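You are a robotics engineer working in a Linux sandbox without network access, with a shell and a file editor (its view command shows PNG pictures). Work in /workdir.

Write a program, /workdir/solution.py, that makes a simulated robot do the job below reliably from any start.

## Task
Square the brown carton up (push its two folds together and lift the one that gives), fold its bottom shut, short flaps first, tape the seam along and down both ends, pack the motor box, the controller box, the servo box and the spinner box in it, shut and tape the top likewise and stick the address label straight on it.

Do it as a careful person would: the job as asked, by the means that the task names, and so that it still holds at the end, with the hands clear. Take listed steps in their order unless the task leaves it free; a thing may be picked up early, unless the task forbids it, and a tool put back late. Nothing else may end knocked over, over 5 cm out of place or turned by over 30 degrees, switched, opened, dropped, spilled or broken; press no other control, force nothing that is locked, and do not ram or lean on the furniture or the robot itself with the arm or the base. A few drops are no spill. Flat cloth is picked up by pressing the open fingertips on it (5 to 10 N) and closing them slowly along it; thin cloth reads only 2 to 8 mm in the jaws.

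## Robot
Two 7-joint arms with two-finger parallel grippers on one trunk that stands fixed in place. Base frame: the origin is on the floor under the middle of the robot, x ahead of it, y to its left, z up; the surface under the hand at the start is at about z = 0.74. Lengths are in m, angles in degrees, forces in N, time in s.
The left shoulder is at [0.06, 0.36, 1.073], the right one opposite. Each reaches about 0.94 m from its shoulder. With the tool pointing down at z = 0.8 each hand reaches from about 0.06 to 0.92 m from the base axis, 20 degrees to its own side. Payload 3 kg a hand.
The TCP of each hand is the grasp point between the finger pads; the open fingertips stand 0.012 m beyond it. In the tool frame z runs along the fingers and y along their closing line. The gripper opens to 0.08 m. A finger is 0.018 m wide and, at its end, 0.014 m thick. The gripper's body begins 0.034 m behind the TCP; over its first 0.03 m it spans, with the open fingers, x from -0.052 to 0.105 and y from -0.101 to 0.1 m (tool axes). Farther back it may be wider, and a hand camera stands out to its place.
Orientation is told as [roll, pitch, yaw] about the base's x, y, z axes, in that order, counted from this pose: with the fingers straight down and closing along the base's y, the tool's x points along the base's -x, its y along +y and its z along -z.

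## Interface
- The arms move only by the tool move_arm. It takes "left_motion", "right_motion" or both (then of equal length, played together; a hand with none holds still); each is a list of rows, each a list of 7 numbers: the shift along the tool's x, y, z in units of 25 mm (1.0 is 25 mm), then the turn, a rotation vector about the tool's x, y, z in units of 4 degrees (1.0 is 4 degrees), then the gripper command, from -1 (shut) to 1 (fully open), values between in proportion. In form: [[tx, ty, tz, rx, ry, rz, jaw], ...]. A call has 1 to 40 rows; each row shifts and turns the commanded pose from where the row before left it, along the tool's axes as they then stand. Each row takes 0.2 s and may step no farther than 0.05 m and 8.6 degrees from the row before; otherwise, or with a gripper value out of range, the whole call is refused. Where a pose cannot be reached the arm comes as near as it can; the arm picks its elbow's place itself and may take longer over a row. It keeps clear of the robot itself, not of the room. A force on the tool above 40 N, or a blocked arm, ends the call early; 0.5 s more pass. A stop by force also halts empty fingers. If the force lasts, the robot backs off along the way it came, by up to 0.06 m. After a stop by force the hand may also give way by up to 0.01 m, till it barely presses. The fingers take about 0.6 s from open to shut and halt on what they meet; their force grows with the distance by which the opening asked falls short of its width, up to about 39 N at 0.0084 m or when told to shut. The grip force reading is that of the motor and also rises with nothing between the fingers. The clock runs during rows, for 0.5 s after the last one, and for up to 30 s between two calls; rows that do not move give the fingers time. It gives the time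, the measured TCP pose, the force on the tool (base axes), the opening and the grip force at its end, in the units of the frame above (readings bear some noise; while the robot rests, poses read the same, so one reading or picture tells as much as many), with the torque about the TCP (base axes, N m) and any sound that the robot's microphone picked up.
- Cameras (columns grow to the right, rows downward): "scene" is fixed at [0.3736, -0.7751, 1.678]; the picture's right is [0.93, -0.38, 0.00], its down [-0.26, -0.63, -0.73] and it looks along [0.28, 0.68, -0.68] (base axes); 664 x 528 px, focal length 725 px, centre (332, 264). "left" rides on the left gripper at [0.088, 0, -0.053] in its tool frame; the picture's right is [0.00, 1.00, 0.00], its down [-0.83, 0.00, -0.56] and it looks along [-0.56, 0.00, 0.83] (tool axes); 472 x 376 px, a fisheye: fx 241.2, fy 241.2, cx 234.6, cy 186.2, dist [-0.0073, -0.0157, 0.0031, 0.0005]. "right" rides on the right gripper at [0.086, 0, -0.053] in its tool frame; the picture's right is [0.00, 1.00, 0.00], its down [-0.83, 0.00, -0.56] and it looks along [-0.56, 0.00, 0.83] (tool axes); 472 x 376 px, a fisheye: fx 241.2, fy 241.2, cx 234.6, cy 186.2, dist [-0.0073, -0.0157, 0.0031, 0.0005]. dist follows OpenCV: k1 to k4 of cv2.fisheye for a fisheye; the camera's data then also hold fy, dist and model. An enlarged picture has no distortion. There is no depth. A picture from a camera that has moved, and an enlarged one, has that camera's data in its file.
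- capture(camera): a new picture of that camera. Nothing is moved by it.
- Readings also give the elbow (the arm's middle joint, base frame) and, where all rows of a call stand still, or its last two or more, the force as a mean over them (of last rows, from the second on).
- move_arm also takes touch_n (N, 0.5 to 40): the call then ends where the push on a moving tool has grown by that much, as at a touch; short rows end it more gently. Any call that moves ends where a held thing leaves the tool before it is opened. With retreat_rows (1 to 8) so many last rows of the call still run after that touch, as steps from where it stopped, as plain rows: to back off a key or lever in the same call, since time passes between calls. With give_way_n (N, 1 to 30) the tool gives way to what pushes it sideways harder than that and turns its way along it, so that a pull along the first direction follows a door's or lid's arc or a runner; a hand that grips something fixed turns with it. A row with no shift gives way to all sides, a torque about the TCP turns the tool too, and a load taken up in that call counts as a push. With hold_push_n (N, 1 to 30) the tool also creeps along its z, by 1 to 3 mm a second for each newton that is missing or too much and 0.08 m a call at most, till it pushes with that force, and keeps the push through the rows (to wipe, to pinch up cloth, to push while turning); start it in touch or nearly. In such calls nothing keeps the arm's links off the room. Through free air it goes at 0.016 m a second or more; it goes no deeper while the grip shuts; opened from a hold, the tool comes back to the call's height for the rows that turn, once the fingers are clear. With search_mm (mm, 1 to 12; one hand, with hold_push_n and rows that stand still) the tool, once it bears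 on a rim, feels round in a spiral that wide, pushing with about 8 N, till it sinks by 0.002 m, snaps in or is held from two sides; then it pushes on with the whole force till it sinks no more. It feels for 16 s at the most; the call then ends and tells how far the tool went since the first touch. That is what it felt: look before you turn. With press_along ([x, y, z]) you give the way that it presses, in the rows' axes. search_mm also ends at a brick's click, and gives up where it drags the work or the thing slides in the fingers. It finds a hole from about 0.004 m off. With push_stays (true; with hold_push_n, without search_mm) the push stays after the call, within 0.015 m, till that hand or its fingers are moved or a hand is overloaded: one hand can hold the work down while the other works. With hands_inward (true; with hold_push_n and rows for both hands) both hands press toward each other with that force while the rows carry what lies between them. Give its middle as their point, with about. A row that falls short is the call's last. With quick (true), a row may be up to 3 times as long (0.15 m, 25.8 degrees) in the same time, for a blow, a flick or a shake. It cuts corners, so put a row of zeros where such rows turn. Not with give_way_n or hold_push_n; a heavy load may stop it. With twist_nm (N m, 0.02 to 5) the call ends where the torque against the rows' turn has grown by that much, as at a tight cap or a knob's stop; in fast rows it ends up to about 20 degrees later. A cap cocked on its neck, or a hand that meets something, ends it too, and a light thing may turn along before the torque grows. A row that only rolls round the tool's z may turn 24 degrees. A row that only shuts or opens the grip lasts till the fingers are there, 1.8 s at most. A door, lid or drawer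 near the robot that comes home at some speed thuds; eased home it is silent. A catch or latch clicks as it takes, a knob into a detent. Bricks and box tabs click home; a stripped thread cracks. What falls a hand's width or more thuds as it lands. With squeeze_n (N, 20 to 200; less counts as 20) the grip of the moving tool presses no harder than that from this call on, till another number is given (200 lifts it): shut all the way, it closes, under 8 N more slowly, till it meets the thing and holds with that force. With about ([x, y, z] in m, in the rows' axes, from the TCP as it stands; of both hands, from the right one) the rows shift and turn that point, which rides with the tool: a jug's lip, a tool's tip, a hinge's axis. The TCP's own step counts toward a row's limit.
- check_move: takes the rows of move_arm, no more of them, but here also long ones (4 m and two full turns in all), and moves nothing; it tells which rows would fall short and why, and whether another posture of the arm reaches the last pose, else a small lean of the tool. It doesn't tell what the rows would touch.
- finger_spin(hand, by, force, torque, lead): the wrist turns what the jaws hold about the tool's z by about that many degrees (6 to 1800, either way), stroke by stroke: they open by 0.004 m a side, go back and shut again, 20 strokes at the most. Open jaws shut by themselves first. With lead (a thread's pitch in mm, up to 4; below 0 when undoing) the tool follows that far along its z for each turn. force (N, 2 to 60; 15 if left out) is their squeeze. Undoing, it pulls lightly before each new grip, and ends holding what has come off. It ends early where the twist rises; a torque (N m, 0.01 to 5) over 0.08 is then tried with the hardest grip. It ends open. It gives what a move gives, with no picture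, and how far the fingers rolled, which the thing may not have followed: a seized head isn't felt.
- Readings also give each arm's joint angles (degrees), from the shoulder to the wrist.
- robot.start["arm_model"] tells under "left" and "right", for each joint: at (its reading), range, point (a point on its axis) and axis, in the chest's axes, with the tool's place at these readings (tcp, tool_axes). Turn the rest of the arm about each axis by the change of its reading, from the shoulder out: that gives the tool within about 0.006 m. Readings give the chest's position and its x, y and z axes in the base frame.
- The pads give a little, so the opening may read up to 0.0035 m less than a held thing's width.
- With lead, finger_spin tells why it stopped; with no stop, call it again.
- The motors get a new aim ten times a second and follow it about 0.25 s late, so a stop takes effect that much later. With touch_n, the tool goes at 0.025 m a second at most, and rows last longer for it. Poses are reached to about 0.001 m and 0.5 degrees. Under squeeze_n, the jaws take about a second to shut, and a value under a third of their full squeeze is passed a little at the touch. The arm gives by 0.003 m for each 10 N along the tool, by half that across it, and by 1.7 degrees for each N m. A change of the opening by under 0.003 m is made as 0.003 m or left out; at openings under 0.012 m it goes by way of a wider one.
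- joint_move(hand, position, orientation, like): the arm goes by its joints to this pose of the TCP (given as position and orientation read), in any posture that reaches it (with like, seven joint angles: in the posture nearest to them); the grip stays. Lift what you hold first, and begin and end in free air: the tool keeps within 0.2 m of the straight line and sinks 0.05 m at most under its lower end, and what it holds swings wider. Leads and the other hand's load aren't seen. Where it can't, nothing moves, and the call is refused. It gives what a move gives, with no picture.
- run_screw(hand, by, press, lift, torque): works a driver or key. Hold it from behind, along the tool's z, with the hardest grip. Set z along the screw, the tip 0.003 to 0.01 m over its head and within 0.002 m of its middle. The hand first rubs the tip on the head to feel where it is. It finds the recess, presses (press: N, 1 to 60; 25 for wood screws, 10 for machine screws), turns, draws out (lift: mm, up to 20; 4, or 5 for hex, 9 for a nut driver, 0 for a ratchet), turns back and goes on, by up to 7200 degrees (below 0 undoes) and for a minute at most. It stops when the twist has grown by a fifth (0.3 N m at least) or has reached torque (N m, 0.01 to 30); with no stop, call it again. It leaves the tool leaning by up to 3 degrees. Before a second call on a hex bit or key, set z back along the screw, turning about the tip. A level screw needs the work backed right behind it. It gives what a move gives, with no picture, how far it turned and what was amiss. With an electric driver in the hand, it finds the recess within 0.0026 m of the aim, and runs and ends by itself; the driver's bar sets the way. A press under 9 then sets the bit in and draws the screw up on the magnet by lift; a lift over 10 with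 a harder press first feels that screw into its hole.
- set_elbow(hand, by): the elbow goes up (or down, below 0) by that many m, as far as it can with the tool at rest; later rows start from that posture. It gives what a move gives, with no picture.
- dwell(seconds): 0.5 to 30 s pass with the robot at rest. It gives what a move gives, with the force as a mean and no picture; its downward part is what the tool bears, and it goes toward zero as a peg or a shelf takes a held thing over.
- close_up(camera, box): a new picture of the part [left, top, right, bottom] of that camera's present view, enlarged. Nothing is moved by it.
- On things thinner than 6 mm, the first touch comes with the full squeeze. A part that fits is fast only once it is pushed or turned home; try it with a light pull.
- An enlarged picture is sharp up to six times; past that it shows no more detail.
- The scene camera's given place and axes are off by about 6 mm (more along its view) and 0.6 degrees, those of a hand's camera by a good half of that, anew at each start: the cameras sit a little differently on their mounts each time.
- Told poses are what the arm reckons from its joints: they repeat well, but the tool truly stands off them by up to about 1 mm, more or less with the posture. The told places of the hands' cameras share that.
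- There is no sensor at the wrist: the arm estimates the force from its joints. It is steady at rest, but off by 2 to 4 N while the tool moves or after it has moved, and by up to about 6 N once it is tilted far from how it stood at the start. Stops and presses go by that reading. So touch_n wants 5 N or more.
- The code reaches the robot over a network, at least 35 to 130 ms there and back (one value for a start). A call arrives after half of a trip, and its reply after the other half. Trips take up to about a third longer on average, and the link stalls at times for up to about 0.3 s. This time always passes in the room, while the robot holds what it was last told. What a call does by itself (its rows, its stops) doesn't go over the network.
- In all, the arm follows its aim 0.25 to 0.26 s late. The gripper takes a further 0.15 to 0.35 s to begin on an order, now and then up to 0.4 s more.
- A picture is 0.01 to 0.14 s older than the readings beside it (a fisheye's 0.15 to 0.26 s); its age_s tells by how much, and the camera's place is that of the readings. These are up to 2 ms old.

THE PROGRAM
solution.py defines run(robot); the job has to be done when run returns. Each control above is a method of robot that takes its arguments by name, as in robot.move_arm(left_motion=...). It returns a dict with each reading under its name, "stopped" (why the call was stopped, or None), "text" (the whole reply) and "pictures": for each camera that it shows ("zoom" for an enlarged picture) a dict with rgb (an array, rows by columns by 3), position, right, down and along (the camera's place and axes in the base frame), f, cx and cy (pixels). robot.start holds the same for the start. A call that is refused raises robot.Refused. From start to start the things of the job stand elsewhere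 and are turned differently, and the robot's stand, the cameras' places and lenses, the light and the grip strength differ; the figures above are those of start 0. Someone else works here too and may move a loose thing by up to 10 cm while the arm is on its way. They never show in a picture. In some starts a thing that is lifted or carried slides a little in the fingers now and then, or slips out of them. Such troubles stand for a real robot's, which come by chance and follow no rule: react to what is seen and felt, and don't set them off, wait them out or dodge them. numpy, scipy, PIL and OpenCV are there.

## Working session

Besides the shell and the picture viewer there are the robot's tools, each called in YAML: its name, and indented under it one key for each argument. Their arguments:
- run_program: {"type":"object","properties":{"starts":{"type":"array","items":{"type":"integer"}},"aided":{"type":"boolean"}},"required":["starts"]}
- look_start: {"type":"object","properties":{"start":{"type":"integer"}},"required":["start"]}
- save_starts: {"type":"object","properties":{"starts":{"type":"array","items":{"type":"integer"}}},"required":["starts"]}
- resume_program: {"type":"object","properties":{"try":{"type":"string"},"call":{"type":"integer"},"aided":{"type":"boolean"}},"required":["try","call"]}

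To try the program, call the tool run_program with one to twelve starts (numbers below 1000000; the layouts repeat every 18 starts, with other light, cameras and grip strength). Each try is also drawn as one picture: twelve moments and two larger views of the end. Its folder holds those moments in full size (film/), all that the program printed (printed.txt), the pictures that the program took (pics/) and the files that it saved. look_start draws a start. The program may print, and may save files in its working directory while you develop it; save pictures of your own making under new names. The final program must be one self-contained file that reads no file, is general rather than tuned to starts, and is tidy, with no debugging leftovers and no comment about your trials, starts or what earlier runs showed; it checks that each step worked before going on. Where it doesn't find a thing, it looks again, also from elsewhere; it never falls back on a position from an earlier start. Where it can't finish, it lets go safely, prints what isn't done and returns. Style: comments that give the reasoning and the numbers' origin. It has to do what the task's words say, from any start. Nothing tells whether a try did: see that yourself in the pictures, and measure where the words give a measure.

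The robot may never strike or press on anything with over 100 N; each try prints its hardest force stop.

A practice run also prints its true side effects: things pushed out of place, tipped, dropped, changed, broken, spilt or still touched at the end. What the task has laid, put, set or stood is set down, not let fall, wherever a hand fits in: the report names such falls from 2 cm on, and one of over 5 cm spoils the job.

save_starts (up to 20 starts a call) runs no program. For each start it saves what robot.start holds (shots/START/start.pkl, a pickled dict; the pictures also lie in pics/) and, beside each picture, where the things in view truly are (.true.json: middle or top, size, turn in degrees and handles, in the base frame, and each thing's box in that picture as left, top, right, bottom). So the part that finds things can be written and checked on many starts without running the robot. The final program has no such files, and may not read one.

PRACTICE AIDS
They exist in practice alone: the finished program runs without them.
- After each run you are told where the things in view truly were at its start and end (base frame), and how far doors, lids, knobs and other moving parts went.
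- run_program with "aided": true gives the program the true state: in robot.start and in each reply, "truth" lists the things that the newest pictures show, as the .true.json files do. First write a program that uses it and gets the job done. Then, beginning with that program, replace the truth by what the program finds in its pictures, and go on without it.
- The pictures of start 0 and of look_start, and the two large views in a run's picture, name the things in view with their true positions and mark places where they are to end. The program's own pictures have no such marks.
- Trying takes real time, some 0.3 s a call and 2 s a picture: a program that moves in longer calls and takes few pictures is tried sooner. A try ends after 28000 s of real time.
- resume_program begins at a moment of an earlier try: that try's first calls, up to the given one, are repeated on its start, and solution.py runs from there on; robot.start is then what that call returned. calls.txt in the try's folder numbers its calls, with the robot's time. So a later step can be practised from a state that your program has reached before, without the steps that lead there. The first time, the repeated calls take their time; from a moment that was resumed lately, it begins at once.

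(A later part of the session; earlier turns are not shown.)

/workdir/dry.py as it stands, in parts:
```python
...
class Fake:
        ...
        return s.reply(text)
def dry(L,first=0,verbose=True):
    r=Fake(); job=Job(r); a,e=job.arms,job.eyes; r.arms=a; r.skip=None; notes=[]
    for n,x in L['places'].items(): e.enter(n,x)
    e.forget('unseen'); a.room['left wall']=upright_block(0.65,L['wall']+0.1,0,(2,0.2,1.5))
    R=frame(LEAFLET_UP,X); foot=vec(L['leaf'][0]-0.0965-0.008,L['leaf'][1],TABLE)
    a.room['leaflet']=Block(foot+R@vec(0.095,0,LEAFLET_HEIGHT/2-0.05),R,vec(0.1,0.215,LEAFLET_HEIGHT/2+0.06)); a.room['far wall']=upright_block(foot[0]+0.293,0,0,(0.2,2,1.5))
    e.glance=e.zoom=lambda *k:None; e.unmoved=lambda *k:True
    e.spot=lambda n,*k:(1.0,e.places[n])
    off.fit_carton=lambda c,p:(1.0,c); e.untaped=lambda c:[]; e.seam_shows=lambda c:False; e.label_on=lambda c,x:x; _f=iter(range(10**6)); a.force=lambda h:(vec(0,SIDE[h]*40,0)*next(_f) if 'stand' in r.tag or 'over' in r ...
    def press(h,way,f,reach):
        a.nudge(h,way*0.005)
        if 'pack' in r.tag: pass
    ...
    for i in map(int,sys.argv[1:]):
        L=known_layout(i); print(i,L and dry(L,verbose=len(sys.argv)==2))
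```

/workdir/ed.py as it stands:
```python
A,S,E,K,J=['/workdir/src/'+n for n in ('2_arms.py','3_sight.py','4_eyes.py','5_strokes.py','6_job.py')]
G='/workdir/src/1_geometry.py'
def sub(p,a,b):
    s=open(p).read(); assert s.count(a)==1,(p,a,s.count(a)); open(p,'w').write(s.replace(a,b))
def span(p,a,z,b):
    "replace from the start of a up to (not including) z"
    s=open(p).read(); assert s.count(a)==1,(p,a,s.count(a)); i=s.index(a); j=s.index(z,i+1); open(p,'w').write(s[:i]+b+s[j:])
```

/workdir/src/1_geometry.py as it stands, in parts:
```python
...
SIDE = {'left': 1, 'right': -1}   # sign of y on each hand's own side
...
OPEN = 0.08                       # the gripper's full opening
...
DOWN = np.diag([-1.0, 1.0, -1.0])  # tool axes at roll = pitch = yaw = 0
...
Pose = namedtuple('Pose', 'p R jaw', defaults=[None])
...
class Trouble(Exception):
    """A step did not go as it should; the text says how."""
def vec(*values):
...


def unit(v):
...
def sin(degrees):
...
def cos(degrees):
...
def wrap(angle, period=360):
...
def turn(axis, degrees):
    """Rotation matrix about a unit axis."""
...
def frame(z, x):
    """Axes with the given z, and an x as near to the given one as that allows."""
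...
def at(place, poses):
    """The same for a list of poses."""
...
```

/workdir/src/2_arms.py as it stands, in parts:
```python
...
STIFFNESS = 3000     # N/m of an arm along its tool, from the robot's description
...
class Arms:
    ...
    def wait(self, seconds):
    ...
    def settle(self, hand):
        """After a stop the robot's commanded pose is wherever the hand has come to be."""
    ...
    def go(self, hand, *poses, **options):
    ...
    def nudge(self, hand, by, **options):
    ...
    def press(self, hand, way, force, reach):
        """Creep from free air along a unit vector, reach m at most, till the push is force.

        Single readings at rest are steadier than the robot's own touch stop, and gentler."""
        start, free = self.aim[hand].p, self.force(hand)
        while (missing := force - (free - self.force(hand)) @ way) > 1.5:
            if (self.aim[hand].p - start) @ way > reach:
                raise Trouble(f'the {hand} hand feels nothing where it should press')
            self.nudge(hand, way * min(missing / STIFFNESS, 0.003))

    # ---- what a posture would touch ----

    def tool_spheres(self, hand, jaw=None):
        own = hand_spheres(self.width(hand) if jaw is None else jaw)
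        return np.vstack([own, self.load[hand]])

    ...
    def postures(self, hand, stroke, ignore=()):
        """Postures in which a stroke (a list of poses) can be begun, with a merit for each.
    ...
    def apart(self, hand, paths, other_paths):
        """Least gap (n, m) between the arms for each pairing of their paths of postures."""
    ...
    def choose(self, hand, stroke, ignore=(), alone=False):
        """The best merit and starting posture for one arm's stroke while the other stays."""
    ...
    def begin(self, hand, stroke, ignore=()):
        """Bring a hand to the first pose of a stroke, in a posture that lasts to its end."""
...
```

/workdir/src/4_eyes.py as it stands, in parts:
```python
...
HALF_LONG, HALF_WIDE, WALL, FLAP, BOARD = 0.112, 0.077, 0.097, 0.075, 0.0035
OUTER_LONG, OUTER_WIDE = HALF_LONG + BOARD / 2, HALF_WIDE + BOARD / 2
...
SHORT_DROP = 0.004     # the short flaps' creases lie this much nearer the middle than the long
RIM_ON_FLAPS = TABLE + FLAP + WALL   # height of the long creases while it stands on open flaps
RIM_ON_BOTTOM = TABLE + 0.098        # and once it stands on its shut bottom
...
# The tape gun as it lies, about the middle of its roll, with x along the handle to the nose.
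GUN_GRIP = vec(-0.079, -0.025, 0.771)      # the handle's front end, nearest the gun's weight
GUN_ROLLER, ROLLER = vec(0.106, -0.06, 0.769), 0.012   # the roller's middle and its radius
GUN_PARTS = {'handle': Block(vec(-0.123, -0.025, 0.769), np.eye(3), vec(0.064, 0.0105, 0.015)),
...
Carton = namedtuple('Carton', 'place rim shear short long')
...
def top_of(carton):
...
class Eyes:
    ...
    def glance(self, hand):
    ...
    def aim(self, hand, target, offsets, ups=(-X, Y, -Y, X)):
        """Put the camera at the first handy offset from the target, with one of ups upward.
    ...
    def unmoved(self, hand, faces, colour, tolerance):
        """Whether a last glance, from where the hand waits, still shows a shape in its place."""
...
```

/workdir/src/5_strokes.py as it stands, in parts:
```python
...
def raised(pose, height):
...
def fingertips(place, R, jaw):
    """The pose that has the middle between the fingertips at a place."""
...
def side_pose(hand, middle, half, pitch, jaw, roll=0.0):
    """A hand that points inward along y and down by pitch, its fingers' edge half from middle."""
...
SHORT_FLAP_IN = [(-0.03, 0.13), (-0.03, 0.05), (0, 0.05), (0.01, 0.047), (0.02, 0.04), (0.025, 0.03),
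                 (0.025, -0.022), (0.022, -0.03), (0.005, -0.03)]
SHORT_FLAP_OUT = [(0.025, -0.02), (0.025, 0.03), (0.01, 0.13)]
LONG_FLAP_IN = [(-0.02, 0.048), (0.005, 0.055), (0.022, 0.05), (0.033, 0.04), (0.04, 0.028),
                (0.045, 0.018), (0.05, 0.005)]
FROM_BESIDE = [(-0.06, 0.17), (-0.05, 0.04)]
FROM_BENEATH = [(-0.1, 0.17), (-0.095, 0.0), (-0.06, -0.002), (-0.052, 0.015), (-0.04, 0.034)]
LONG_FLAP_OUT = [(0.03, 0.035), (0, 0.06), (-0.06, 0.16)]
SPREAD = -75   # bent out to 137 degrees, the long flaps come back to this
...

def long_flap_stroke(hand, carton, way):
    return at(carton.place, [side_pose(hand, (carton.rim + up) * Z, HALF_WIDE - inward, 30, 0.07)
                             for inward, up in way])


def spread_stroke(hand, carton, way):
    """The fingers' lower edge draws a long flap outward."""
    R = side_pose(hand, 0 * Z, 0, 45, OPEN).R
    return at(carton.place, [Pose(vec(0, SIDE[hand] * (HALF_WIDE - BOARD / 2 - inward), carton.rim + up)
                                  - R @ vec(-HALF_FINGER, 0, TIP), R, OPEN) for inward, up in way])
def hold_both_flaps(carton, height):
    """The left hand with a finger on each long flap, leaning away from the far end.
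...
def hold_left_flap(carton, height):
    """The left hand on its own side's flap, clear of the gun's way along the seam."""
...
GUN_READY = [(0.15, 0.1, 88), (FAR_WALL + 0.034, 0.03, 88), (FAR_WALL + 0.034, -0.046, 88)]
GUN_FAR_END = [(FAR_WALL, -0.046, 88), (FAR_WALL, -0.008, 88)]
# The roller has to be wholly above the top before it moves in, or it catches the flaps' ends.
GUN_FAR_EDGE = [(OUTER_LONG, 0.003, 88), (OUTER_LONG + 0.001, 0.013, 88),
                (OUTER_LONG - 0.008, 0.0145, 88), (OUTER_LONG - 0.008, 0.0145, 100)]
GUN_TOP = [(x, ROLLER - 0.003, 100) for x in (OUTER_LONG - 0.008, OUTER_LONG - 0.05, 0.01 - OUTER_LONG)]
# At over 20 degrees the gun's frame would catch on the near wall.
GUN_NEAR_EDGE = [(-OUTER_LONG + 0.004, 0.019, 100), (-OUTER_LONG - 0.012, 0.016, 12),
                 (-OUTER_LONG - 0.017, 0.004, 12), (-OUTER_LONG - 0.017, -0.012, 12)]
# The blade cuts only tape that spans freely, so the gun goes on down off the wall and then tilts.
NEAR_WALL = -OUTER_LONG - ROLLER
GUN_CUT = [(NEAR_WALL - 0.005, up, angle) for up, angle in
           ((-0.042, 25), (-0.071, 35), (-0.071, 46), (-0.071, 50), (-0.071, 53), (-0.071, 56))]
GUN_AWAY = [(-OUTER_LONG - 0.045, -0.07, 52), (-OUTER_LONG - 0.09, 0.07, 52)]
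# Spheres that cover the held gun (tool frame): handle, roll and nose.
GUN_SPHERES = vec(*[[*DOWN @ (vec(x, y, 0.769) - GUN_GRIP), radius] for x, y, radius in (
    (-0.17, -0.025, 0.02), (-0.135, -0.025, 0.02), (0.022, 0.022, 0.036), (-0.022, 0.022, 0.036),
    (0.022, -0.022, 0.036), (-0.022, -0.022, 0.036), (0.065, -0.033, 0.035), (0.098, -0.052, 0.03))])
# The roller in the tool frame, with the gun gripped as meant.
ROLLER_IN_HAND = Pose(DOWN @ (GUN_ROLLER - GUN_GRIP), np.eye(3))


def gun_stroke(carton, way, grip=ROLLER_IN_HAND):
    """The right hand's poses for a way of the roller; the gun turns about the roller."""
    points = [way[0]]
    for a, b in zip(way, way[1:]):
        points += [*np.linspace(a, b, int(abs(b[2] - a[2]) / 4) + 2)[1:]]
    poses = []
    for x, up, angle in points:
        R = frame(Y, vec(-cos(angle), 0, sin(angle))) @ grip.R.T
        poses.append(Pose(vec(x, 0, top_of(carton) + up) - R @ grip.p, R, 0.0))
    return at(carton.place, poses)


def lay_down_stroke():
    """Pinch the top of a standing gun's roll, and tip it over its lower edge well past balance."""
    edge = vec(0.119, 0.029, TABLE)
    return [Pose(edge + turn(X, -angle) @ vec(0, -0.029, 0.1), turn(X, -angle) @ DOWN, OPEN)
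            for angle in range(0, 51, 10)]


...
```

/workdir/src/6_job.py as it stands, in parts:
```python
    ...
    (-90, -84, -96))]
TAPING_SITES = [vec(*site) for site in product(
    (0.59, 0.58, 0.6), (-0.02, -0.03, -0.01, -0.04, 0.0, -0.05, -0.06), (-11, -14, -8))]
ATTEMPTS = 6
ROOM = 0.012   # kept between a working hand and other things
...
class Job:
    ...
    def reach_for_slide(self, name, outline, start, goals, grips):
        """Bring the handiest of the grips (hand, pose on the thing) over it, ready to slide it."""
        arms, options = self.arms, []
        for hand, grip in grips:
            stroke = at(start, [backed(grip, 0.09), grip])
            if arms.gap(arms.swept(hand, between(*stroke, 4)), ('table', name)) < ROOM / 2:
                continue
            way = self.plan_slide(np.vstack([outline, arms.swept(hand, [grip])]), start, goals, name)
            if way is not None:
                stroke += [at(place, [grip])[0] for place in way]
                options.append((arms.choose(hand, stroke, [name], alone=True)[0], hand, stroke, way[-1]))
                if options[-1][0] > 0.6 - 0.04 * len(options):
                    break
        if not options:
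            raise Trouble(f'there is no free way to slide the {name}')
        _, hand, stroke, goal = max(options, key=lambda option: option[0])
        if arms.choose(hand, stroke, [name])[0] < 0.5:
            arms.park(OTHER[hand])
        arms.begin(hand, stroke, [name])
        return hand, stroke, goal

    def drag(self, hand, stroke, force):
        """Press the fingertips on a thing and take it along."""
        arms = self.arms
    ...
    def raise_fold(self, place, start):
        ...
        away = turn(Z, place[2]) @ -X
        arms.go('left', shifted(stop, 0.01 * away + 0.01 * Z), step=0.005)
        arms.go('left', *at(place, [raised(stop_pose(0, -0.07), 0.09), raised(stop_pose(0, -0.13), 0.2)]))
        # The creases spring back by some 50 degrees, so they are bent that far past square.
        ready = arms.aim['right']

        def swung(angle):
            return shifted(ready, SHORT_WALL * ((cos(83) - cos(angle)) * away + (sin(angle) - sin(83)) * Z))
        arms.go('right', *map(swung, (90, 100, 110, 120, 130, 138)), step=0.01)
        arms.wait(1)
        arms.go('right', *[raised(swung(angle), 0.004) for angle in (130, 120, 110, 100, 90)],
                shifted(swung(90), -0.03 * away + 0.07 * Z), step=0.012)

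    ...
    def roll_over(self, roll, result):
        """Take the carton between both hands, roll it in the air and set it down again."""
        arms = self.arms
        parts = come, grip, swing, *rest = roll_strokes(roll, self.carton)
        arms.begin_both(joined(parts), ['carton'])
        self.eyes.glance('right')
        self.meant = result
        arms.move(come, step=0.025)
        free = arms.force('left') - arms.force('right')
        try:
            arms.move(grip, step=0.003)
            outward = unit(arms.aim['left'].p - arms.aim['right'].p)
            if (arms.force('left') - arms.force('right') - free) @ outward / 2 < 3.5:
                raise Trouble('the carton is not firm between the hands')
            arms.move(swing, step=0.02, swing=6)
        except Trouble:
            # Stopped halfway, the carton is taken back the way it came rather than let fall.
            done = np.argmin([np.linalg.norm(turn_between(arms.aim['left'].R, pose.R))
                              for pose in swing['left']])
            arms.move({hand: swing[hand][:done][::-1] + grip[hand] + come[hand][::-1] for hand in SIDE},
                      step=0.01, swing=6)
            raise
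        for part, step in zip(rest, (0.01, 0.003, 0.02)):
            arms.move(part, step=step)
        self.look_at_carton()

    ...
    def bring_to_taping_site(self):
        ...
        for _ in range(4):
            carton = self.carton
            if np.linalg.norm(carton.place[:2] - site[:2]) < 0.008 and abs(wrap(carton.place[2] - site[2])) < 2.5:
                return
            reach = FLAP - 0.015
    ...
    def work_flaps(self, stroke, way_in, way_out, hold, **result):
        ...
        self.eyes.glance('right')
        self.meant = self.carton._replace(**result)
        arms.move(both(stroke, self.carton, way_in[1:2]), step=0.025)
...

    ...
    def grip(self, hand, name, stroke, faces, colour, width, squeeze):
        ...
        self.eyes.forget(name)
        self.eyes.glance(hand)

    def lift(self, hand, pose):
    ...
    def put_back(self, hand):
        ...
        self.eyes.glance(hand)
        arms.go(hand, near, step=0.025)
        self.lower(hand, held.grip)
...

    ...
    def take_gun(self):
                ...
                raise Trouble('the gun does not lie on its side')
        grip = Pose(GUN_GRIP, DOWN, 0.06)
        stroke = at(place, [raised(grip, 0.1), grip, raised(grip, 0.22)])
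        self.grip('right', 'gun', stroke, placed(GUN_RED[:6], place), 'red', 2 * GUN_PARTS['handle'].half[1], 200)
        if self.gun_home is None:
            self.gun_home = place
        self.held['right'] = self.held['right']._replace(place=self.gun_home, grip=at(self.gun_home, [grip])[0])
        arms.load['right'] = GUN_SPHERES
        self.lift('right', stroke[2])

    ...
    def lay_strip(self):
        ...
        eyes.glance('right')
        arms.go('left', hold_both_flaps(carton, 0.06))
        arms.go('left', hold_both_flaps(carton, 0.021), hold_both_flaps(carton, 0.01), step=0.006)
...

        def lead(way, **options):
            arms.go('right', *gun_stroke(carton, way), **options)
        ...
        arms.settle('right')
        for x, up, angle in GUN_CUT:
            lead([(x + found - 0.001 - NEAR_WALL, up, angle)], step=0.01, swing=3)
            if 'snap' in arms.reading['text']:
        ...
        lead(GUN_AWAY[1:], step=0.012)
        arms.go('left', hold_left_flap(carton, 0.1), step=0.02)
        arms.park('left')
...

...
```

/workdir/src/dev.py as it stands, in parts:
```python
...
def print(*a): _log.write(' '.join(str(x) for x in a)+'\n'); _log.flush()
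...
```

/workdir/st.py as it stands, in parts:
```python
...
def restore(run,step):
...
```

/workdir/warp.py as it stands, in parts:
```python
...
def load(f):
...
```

View /workdir/v/a.png

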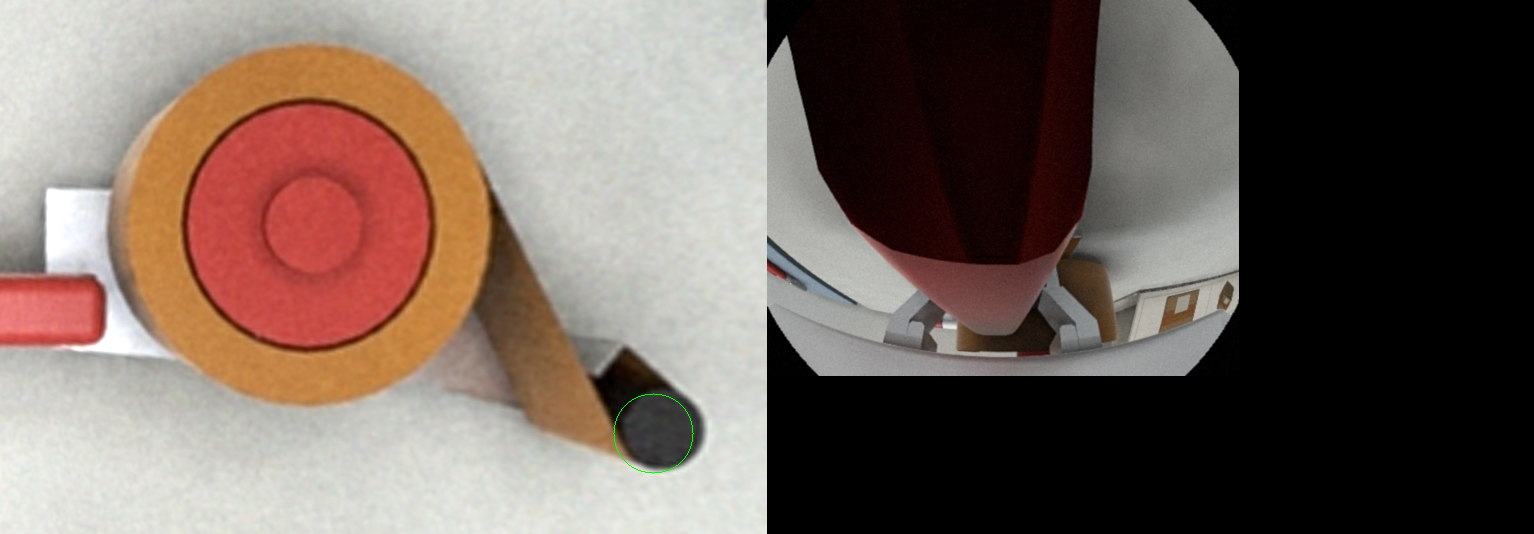

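```bash
cd /workdir
cat > e1.py <<'E'
from ed import *
sub(E,"""GUN_GRIP = vec(-0.079, -0.025, 0.771)      # the handle's front end, nearest the gun's weight
""","""# It is held at the handle's front end, nearest its weight. Even there a weak grip lets the nose
# droop till the handle meets the hand's camera, so the hand leans that far from the start.
GUN_GRIP = Pose(vec(-0.072, -0.025, 0.766), turn(Y, -16.5) @ DOWN, 0.05)
""")
span(K,"# The roller has to be wholly above","def lay_down_stroke",'''# The roller has to be wholly above the top before it moves in, or it catches the flaps' ends.
# It rises 15 mm more than that, in case the gun has slid in the fingers.
GUN_FAR_EDGE = [(OUTER_LONG, 0.003, 88), (OUTER_LONG + 0.001, 0.013, 88), (OUTER_LONG + 0.001, 0.03, 88),
                (OUTER_LONG - 0.007, 0.03, 100), (OUTER_LONG - 0.007, 0.027, 100)]
GUN_TOP = [(x, ROLLER - 0.004, 100) for x in (OUTER_LONG - 0.007, OUTER_LONG - 0.05, 0.005 - OUTER_LONG)]
# At over 20 degrees the gun's frame would catch on the near wall.
NEAR_WALL = -OUTER_LONG - ROLLER
GUN_NEAR_EDGE = [(0.005 - OUTER_LONG, 0.019, 100), (NEAR_WALL, 0.018, 12), (NEAR_WALL - 0.009, 0.006, 12),
                 (NEAR_WALL - 0.009, -0.013, 12), (NEAR_WALL - 0.006, -0.013, 12)]
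# The blade cuts only tape that spans freely, so the gun goes on down off the wall and then tilts.
GUN_CUT = [(NEAR_WALL - 0.005, up, angle) for up, angle in
           ((-0.043, 25), (-0.075, 35), (-0.075, 46), (-0.075, 50), (-0.075, 53), (-0.075, 56))]
GUN_AWAY = [(-OUTER_LONG - 0.045, -0.07, 52), (-OUTER_LONG - 0.09, 0.07, 52)]
# Spheres that cover the held gun (tool frame): handle, roll and nose.
GUN_SPHERES = vec(*[[*(vec(x, y, 0.769) - GUN_GRIP.p) @ GUN_GRIP.R, radius] for x, y, radius in (
    (-0.17, -0.025, 0.02), (-0.135, -0.025, 0.02), (0.022, 0.022, 0.036), (-0.022, 0.022, 0.036),
    (0.022, -0.022, 0.036), (-0.022, -0.022, 0.036), (0.065, -0.033, 0.035), (0.098, -0.052, 0.03))])


def gun_stroke(carton, way, slid=0.0):
    """The right hand's poses for a way of the roller; the gun turns about the roller.

    slid is how far the gun has slid out of the fingers along its handle."""
    points = [way[0]]
    for a, b in zip(way, way[1:]):
        points += [*np.linspace(a, b, int(abs(b[2] - a[2]) / 4) + 2)[1:]]
    poses = []
    for x, up, angle in points:
        gun = frame(-Y, vec(cos(angle), 0, -sin(angle)))
        poses.append(Pose(vec(x, 0, top_of(carton) + up) + gun @ (GUN_GRIP.p - slid * X - GUN_ROLLER),
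                          gun @ GUN_GRIP.R, 0.0))
    return at(carton.place, poses)


''')
sub(A,"""        Single readings at rest are steadier than the robot's own touch stop, and gentler.\"\"\"""",
"""        Single readings at rest are steadier than the robot's own touch stop, and gentler.
        Returns what the robot reads for that push, its own error included.\"\"\"""")
sub(A,"""            self.nudge(hand, way * min(missing / STIFFNESS, 0.003))
""","""            self.nudge(hand, way * min(missing / STIFFNESS, 0.003))
        return float(max(force - free @ way, 1))

    def rub(self, hand, by, step, way, push):
        \"\"\"Shift a hand while the robot keeps it pressed along a unit vector at this reading.\"\"\"
        self.nudge(hand, by, step=step, hold_push_n=push, press_along=(way @ self.aim[hand].R).tolist())
""")
sub(J,"""        grip = Pose(GUN_GRIP, DOWN, 0.06)
        stroke = at(place, [raised(grip, 0.1), grip, raised(grip, 0.22)])
""","""        stroke = at(place, [raised(GUN_GRIP, 0.1), GUN_GRIP, raised(GUN_GRIP, 0.22)])
""")
sub(J,"""        self.held['right'] = self.held['right']._replace(place=self.gun_home, grip=at(self.gun_home, [grip])[0])
""","""        self.held['right'] = self.held['right']._replace(place=self.gun_home,
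                                                         grip=at(self.gun_home, [GUN_GRIP])[0])
""")
span(J,"        def lead(way, **options):","        arms.go('left', hold_left_flap(carton, 0.1), step=0.02)",'''        def lead(way, slid=0.0, **options):
            arms.go('right', *gun_stroke(carton, way, slid), **options)

        def beyond(way, slid=0.0):
            """How far the hand stands from where the end of a way would put it."""
            return arms.aim['right'].p - gun_stroke(carton, way, slid)[-1].p
        lead(GUN_READY, step=0.02)
        lead(GUN_FAR_END, step=0.006)
        lead(GUN_FAR_EDGE, step=0.005)
        # The readings drift by a few N on the way, so the top gets three times the push needed.
        push = arms.press('right', -Z, 12, 0.03)
        slid = beyond(GUN_TOP[:1])[2]
        print('slid', slid, push)
        lead(GUN_TOP[1:2], slid, step=0.008)
        # The tape now holds the flaps, and the left hand gets out of the gun's way.
        arms.go('left', hold_both_flaps(carton, 0.04), hold_left_flap(carton, 0.05), hold_left_flap(carton, 0.015))
        arms.go('left', hold_left_flap(carton, 0), step=0.005)
        arms.press('left', -Z, 22, 0.02)
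        arms.rub('right', (GUN_TOP[2][0] - GUN_TOP[1][0]) * ahead, 0.012, -Z, push)
        print('end', beyond(GUN_TOP, slid))
        lead(GUN_NEAR_EDGE, slid, step=0.02)
        # This wall is stiff against the level gun, and much over 10 N would shove the carton.
        push = arms.press('right', ahead, 8, 0.025)
        arms.rub('right', -0.03 * Z, 0.004, ahead, push)
        # The cut is made from where the roller has found the wall; 1 mm of that is the gun's give.
        slid -= beyond([(NEAR_WALL, -0.043, 12)], slid) @ ahead - 0.001
        print('wall', slid, push)
        arms.nudge('right', -0.008 * ahead)
        arms.settle('right')
        for point in GUN_CUT:
            lead([point], slid, step=0.01, swing=3)
            if 'snap' in arms.reading['text']:
                break
        lead(GUN_AWAY[:1], slid, step=0.005)
        lead(GUN_AWAY[1:], slid, step=0.012)
''')
sub(J,"""        slid -= beyond([(NEAR_WALL, -0.043, 12)], slid) @ ahead - 0.001
        print('wall', slid, push)
""","""        wall = beyond([(NEAR_WALL, -0.043, 12)], slid) @ ahead - 0.001
        print('wall', wall, push)
""")
sub(J,"""        for point in GUN_CUT:
            lead([point], slid, step=0.01, swing=3)""","""        for x, up, angle in GUN_CUT:
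            lead([(x + wall, up, angle)], slid, step=0.01, swing=3)""")
sub(J,"""        eyes.glance('right')
        arms.go('left', hold_both_flaps(carton, 0.06))""","""        arms.go('left', hold_both_flaps(carton, 0.06))""")
# over-bend by feel
sub(J,"""        arms.go('right', *map(swung, (90, 100, 110, 120, 130, 138)), step=0.01)
        arms.wait(1)
""","""        arms.go('right', *map(swung, (90, 100, 110, 120, 131)), step=0.01)
        # They go no farther than 135 degrees, so the last few are taken by feel.
        with suppress(Trouble):
            arms.press('right', unit(swung(138).p - swung(131).p), 12, 0.018)
        arms.wait(1)
""")
# de-shear
sub(K,"""def long_flap_stroke(hand, carton, way):
    return at(carton.place, [side_pose(hand, (carton.rim + up) * Z, HALF_WIDE - inward, 30, 0.07)
                             for inward, up in way])
""","""def long_flap_stroke(hand, carton, way):
    \"\"\"Once they are down, the bottom flaps are slid along each other, which draws the carton square.

    Left sheared, the top's short flaps would catch on the long walls.\"\"\"
    shear = np.clip(carton.shear, -4, 4) if carton.rim == RIM_ON_FLAPS else 0
    along = -SIDE[hand] * 1.4 * HALF_WIDE * sin(shear) * X   # some of that is lost in give
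    return at(carton.place, [side_pose(hand, (carton.rim + up) * Z + along * (up < 0.005 < inward),
                                       HALF_WIDE - inward, 30, 0.07) for inward, up in way])
""")
sub(K,"(0.045, 0.018), (0.05, 0.005)]","(0.045, 0.018), (0.05, 0.005), (0.05, 0.004)]")
sub(K,"LONG_FLAP_OUT = [(0.03, 0.035),","LONG_FLAP_OUT = [(0.03, 0.035),") 
# last glance lower
sub(J,"""        arms.begin(hand, stroke, [name])
        if not self.eyes.unmoved(hand, faces, colour, 0.004):
            raise Trouble(f'the {name} has been moved')
        arms.go(hand, raised(stroke[1], 0.035))
""","""        arms.begin(hand, stroke, [name])
        arms.go(hand, raised(stroke[1], 0.04))
        if not self.eyes.unmoved(hand, faces, colour, 0.004):
            raise Trouble(f'the {name} has been moved')
""")
sub(J,"""        self.eyes.glance('right')
        self.meant = result""","""        self.meant = result""")
sub(J,"""        self.eyes.glance('right')
        self.meant = self.carton._replace(**result)""","""        self.meant = self.carton._replace(**result)""")
sub(J,"""        self.eyes.glance(hand)
        arms.go(hand, near, step=0.025)""","""        arms.go(hand, near, step=0.025)""")
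E
python3 e1.py && python3 - <<'E'
from off import *
g=frame(-Y, vec(cos(40), 0, -sin(40))); print(np.allclose(g, frame(Y, vec(-cos(40),0,sin(40)))@DOWN))
E
sed -i 's/        a.nudge(h,way\*0.005)$/        a.nudge(h,way*(0.019 if f==12 and way[2]<-0.99 else 0.005)); return f/' dry.py; timeout 560 python3 dry.py 5 2>&1 | tail -26 | cut -c1-200
```

```text
True
1 square the carton up 30 2.0s (np.float64(0.055), 'left-left wall in square the carton up')
2 stand it up 50 0.9s (np.float64(0.055), 'left-left wall in square the carton up')
3 fold the bottom's short flaps 63 0.8s (np.float64(0.049), "arms fold the bottom's short flaps")
5 (False, ['[  0.44  -0.15 -90.  ]', '[4] there is no room to work on the carton', '[4] there is no room to work on the carton', '[4] there is no room to work on the carton'], (np.float64(0.049), "arm
```

```bash
cd /workdir && cat > t5.py <<'E'
from st import *
import off
job,r=restore('066_start5',6); a=job.arms
for k in list(a.room):
    if k.startswith(('gun','carton')) or 'box' in k or k in('leaflet','feeder','label'): del a.room[k]
a.load['right']=GUN_SPHERES
way=GUN_READY+GUN_FAR_END+GUN_FAR_EDGE+GUN_TOP+GUN_NEAR_EDGE+GUN_CUT+GUN_AWAY
for yaw in (-20,-11,0,10):
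  for y in (-0.02,0.02):
    out=[]
    for x in (0.59,0.61,0.63):
        m=[a.choose('right',gun_stroke(Carton(vec(x,y,yaw),rim,0,(0,0),(0,0)),way),alone=True)[0] for rim in (RIM_ON_FLAPS,RIM_ON_BOTTOM)]
        out.append(f'{m[0]:5.2f}/{m[1]:5.2f}')
    print(yaw,y,*out)
E
python3 t5.py
```

```text
-20 -0.02 -1.00/-1.00 -1.00/-1.00 -1.00/-1.00
-20 0.02 -1.00/-1.00 -1.00/-1.00 -1.00/-1.00
-11 -0.02 -1.00/-1.00 -1.00/-1.00 -1.00/ 0.01
-11 0.02 -1.00/-1.00 -1.00/-1.00 -1.00/-1.00
0 -0.02  0.09/ 0.23  0.25/ 0.40  0.41/ 0.49
0 0.02  0.39/ 0.50  0.53/ 0.65  0.61/ 0.80
10 -0.02  0.04/ 0.10  0.25/ 0.34 -1.00/ 0.20
10 0.02  0.29/ 0.31 -1.00/ 0.49 -1.00/-1.00
```

```bash
cd /workdir && cat >> t5.py <<'E'
E
sed -i 's/^for yaw in.*/for yaw in (-7,-4,0,4):/; s/for y in (-0.02,0.02)/for y in (-0.03,-0.01,0.01,0.03)/; s/for x in (0.59,0.61,0.63)/for x in (0.59,0.605,0.62,0.635)/' t5.py && python3 t5.py
```

```text
-7 -0.03  0.04/ 0.02  0.19/ 0.21  0.35/ 0.40  0.47/ 0.58
-7 -0.01 -1.00/-1.00  0.02/ 0.09  0.15/ 0.28  0.28/ 0.48
-7 0.01 -1.00/-1.00 -1.00/ 0.02 -0.02/ 0.18  0.10/ 0.35
-7 0.03 -1.00/-1.00 -1.00/ 0.01 -1.00/ 0.18 -0.06/ 0.31
-4 -0.03  0.12/ 0.18  0.22/ 0.30  0.33/ 0.43  0.45/ 0.56
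-4 -0.01  0.26/ 0.30  0.37/ 0.48  0.48/ 0.60  0.59/ 0.71
-4 0.01  0.13/ 0.18  0.26/ 0.37  0.41/ 0.56  0.54/ 0.73
-4 0.03 -0.04/ 0.09  0.09/ 0.29  0.23/ 0.49  0.34/ 0.58
0 -0.03  0.02/ 0.08  0.14/ 0.20  0.28/ 0.34  0.36/ 0.47
0 -0.01  0.17/ 0.23  0.29/ 0.35  0.40/ 0.48  0.50/ 0.62
0 0.01  0.31/ 0.40  0.42/ 0.53  0.52/ 0.64  0.56/ 0.76
0 0.03  0.47/ 0.58  0.55/ 0.70  0.67/ 0.81  0.45/ 0.76
4 -0.03  0.02/ 0.15  0.16/ 0.40  0.22/ 0.47  0.39/ 0.56
4 -0.01  0.12/ 0.33  0.24/ 0.47  0.35/ 0.51  0.26/ 0.60
4 0.01  0.23/ 0.30  0.37/ 0.55  0.46/ 0.70 -1.00/ 0.53
4 0.03  0.38/ 0.55  0.50/ 0.59  0.41/ 0.70 -1.00/ 0.38
```

```bash
cd /workdir && cat > e1.py <<'E'
from ed import *
span(J,"TAPING_SITES = [","ATTEMPTS = 6","""TAPING_SITES = [vec(x, y, yaw) for x in (0.61, 0.6, 0.62, 0.59) for y, yaw in (
    (0.0, -2), (-0.01, -3), (0.01, -1), (-0.02, -5), (0.02, 0), (-0.03, -6), (0.03, 1), (-0.04, -8))]
""")
sub(J,"abs(wrap(carton.place[2] - site[2])) < 2.5:","abs(wrap(carton.place[2] - site[2])) < 2:")
E
python3 e1.py; sed -i "s/dry(L,verbose=len(sys.argv)==2))/dry(L,verbose=len(sys.argv)==2),flush=True)/" dry.py; sed -i "s/^def dry(L,first=0,verbose=True):/off.print=lambda *a:None\ndef dry(L,first=0,verbose=True):/" dry.py; (timeout 570 python3 dry.py 0 2 4 6 8 10 12 14 16 > /tmp/d0.txt 2>&1 & timeout 570 python3 dry.py 1 3 5 7 9 11 13 15 17 > /tmp/d1.txt 2>&1; wait); cat /tmp/d0.txt /tmp/d1.txt | sed 's/np.float64//; s/  */ /g' | cut -c1-260
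```

```text
0 (False, ['[ 0.44 -0.15 -96. ]', '[ 0.61 0. -2. ]', 'aside servo box', 'aside spinner box', '[14] the arms have no postures for their next stroke', '[14] the arms have no postures for their next stroke', '[14] the arms have no postures for their next stroke']
2 (False, ['[ 0.44 -0.11 -96. ]', '[ 0.6 0. -2. ]', '[14] the arms have no postures for their next stroke', '[14] the arms have no postures for their next stroke', '[14] the arms have no postures for their next stroke'], ((0.008), 'arms tape the bottom'))
4 (False, ['[ 0.44 -0.15 -90. ]', '[ 0.61 0. -2. ]', '[14] the arms have no postures for their next stroke', '[14] the arms have no postures for their next stroke', '[14] the arms have no postures for their next stroke'], ((0.008), 'arms tape the bottom'))
6 None
8 (False, ['[ 0.42 -0.07 -96. ]', '[ 0.6 0. -2. ]', 'aside motor box', 'aside spinner box', '[14] the arms have no postures for their next stroke', '[14] the arms have no postures for their next stroke', '[14] the arms have no postures for their next stroke'],
10 (False, ['[ 0.44 -0.07 -96. ]', '[ 0.61 0. -2. ]', 'aside motor box', 'aside servo box', '[11] there is no free way to slide the servo box', 'aside servo box', '[11] there is no free way to slide the servo box', 'aside servo box', '[11] there is no free way
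12 None
14 (True, ['[ 0.44 -0.15 -90. ]', '[ 0.59 -0.01 -3. ]'], ((0.008), 'arms tape the top'))
16 None
1 (True, ['[ 0.44 -0.15 -96. ]', 'aside servo box', '[ 0.59 0. -2. ]', 'aside servo box'], ((0.008), 'arms tape the top'))
3 (True, ['[ 0.42 -0.13 -84. ]', '[ 0.59 -0.01 -3. ]'], ((0.008), 'arms tape the top'))
5 (False, ['[ 0.44 -0.15 -90. ]', '[ 0.61 0. -2. ]', 'aside motor box', 'aside spinner box', '[14] the arms have no postures for their next stroke', '[14] the arms have no postures for their next stroke', '[14] the arms have no postures for their next stroke']
7 None
9 None
11 None
13 None
15 (True, ['[ 0.44 -0.15 -90. ]', 'aside motor box', '[ 0.6 -0.03 -6. ]'], ((0.008), 'arms tape the top'))
17 None
```

```bash
cd /workdir && cat > t5.py <<'E'
from st import *
import off
job,r=restore('066_start7',14); a=job.arms
for k in list(a.room):
    if k.startswith(('carton')) or 'box' in k: del a.room[k]
def stroke(hand,carton,way,leans):
    end=-SIDE[hand]; R=turn(X,-leans[hand])@turn(Z,90)@DOWN
    return at(carton.place,[fingertips(vec(end*(HALF_LONG-i+OPEN/2),0,carton.rim-SHORT_DROP+u),R,OPEN) for i,u in way])
for place in (vec(0.59,-0.015,-11),vec(0.61,0,-2),vec(0.61,0.02,1)):
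  for ll,rl in ((12,0),(20,0),(12,-8),(20,-8),(28,0)):
    c=Carton(place,RIM_ON_BOTTOM,0,(0,0),(-75,-75))
    st={h:stroke(h,c,SHORT_FLAP_IN+SHORT_FLAP_OUT,{'left':ll,'right':rl}) for h in SIDE}
    (lm,L),(rm,R)=[a.postures(h,st[h]) for h in SIDE]
    out=[]
    for n in (24,200):
        gap=a.apart('left',L[:n],R[:n]); own=np.minimum.outer(lm[:n],rm[:n]); m=np.minimum(own,(gap+0.005)/0.06); i,j=np.unravel_index(m.argmax(),m.shape)
        out.append(f'{m[i,j]:.2f} gap {gap[i,j]*1000:.0f} own {lm[i]:.2f},{rm[j]:.2f} q3 {L[i,0,2]:.0f},{R[j,0,2]:.0f}')
    print(place,ll,rl,len(lm),len(rm),*out,sep=' | ')
E
python3 t5.py
```

```text
[  0.59   -0.015 -11.   ] | 12 | 0 | 61 | 98 | 0.46 gap 23 own 0.65,0.78 q3 25,-3 | 0.66 gap 34 own 0.67,0.72 q3 25,78
[  0.59   -0.015 -11.   ] | 20 | 0 | 69 | 95 | 0.45 gap 22 own 0.93,0.77 q3 -28,-14 | 0.72 gap 41 own 0.96,0.72 q3 -1,77
[  0.59   -0.015 -11.   ] | 12 | -8 | 66 | 95 | 0.54 gap 27 own 0.72,0.94 q3 24,-16 | 0.72 gap 38 own 0.77,0.87 q3 21,72
[  0.59   -0.015 -11.   ] | 20 | -8 | 63 | 97 | 0.50 gap 25 own 0.94,0.94 q3 -21,-12 | 0.79 gap 42 own 0.82,0.88 q3 -48,61
[  0.59   -0.015 -11.   ] | 28 | 0 | 58 | 92 | 0.49 gap 24 own 0.93,0.77 q3 -27,9 | 0.73 gap 39 own 0.96,0.73 q3 -1,47Traceback (most recent call last):
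  File "/workdir/t5.py", line 16, in <module>
    gap=a.apart('left',L[:n],R[:n]); own=np.minimum.outer(lm[:n],rm[:n]); m=np.minimum(own,(gap+0.005)/0.06); i,j=np.unravel_index(m.argmax(),m.shape)
  File "/workdir/src/2_arms.py", line 274, in apart
    (a, a_radii), (b, b_radii) = spheres(hand, paths), spheres(OTHER[hand], other_paths)
                                                       ~~~~~~~^^^^^^^^^^^^^^^^^^^^^^^^^^
  File "/workdir/src/2_arms.py", line 273, in spheres
    return centres.reshape(len(q), 12, -1, 3), radii
           ~~~~~~~~~~~~~~~^^^^^^^^^^^^^^^^^^^
ValueError: cannot reshape array of size 0 into shape (0,12,newaxis,3)
```

```bash
cd /workdir && python3 - <<'E'
s=open('t5.py').read()
s=s.replace("""    return at(carton.place,[fingertips(vec(end*(HALF_LONG-i+OPEN/2),0,carton.rim-SHORT_DROP+u),R,OPEN) for i,u in way])""",
"""    return at(carton.place,[fingertips(vec(end*(HALF_LONG-i+min(OPEN,0.08+2*i)/2),0,carton.rim-SHORT_DROP+u),R,min(OPEN,0.08+2*i)) for i,u in way])""")
s=s.replace("(vec(0.59,-0.015,-11),vec(0.61,0,-2),vec(0.61,0.02,1))","(vec(0.6,-0.01,-3),vec(0.61,0,-2),vec(0.62,0.02,1))").replace("((12,0),(20,0),(12,-8),(20,-8),(28,0))","((12,0),(12,-8),(18,-12))").replace("    out=[]\n","    out=[]\n    if not len(rm): print(place,ll,rl,'none'); continue\n")
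open('t5.py','w').write(s)
E
python3 t5.py
```

```text
[ 0.6  -0.01 -3.  ] | 12 | 0 | 52 | 99 | 0.27 gap 12 own 0.27,0.81 q3 -64,0 | 0.27 gap 12 own 0.27,0.81 q3 -64,0
[ 0.6  -0.01 -3.  ] | 12 | -8 | 52 | 95 | 0.52 gap 26 own 0.52,0.95 q3 96,2 | 0.52 gap 26 own 0.52,0.95 q3 96,2
[ 0.6  -0.01 -3.  ] | 18 | -12 | 70 | 96 | 0.67 gap 35 own 0.71,0.94 q3 -54,-18 | 0.70 gap 37 own 0.70,0.93 q3 -40,-22
[ 0.61  0.   -2.  ] | 12 | 0 | 47 | 100 | 0.33 gap 15 own 0.35,0.54 q3 -65,10 | 0.45 gap 22 own 0.49,0.53 q3 -78,21
[ 0.61  0.   -2.  ] | 12 | -8 | 51 | 95 | 0.49 gap 25 own 0.49,0.82 q3 -75,3 | 0.49 gap 25 own 0.49,0.82 q3 -75,3
[ 0.61  0.   -2.  ] | 18 | -12 | 67 | 91 | 0.64 gap 33 own 0.76,0.92 q3 -48,-15 | 0.67 gap 35 own 0.74,0.90 q3 -30,-22
[0.62 0.02 1.  ] 12 0 none
[0.62 0.02 1.  ] | 12 | -8 | 56 | 100 | 0.35 gap 18 own 0.52,0.35 q3 94,0 | 0.35 gap 18 own 0.52,0.35 q3 94,0
[0.62 0.02 1.  ] | 18 | -12 | 69 | 102 | 0.55 gap 28 own 0.66,0.55 q3 -57,1 | 0.55 gap 28 own 0.66,0.55 q3 -57,1
```

```bash
cd /workdir && wc src/*.py && cat go.sh build.sh && cat t5.py | head -80
```

```text
   135    650   4657 src/1_geometry.py
   387   2439  19610 src/2_arms.py
   237   1483  12189 src/3_sight.py
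   487   3497  27609 src/4_eyes.py
   242   2007  12974 src/5_strokes.py
   781   4209  39342 src/6_job.py
    90    448   5232 src/dev.py
  2359  14733 121613 total
#!/bin/bash
# go.sh STOP [run-prefix step] : dev build that runs up to step STOP, optionally from the saved state before a step of a run
cd /workdir
if [ -n "$2" ]; then d=$(ls -d runs/${2}* | tail -1); f=$d/state_$(printf %02d $3).b64; R="'$(cat $f)'"
python3 -c "
import pickle,zlib,base64; print('resume', '$(basename $d)', 'call', pickle.loads(zlib.decompress(base64.b64decode(open('$f').read())))['n'])"; else R=None; fi
(echo "STOP=$1; RESUME=$R; TRIES=${TRIES:-6}"; cat devrun.py) > /tmp/extra.py; ./build.sh /tmp/extra.py
#!/bin/bash
# build.sh [extra.py] : dev build (src parts + dev hooks + extra); build.sh final : the plain file
cd /workdir
if [ "$1" = final ]; then cat src/[0-9]*.py > solution.py; else cat src/[0-9]*.py src/dev.py $1 > solution.py; fi
python3 -m py_compile solution.py
from st import *
import off
job,r=restore('066_start7',14); a=job.arms
for k in list(a.room):
    if k.startswith(('carton')) or 'box' in k: del a.room[k]
def stroke(hand,carton,way,leans):
    end=-SIDE[hand]; R=turn(X,-leans[hand])@turn(Z,90)@DOWN
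    return at(carton.place,[fingertips(vec(end*(HALF_LONG-i+min(OPEN,0.08+2*i)/2),0,carton.rim-SHORT_DROP+u),R,min(OPEN,0.08+2*i)) for i,u in way])
for place in (vec(0.6,-0.01,-3),vec(0.61,0,-2),vec(0.62,0.02,1)):
  for ll,rl in ((12,0),(12,-8),(18,-12)):
    c=Carton(place,RIM_ON_BOTTOM,0,(0,0),(-75,-75))
    st={h:stroke(h,c,SHORT_FLAP_IN+SHORT_FLAP_OUT,{'left':ll,'right':rl}) for h in SIDE}
    (lm,L),(rm,R)=[a.postures(h,st[h]) for h in SIDE]
    out=[]
    if not len(rm): print(place,ll,rl,'none'); continue
    for n in (24,200):
        gap=a.apart('left',L[:n],R[:n]); own=np.minimum.outer(lm[:n],rm[:n]); m=np.minimum(own,(gap+0.005)/0.06); i,j=np.unravel_index(m.argmax(),m.shape)
        out.append(f'{m[i,j]:.2f} gap {gap[i,j]*1000:.0f} own {lm[i]:.2f},{rm[j]:.2f} q3 {L[i,0,2]:.0f},{R[j,0,2]:.0f}')
    print(place,ll,rl,len(lm),len(rm),*out,sep=' | ')
```

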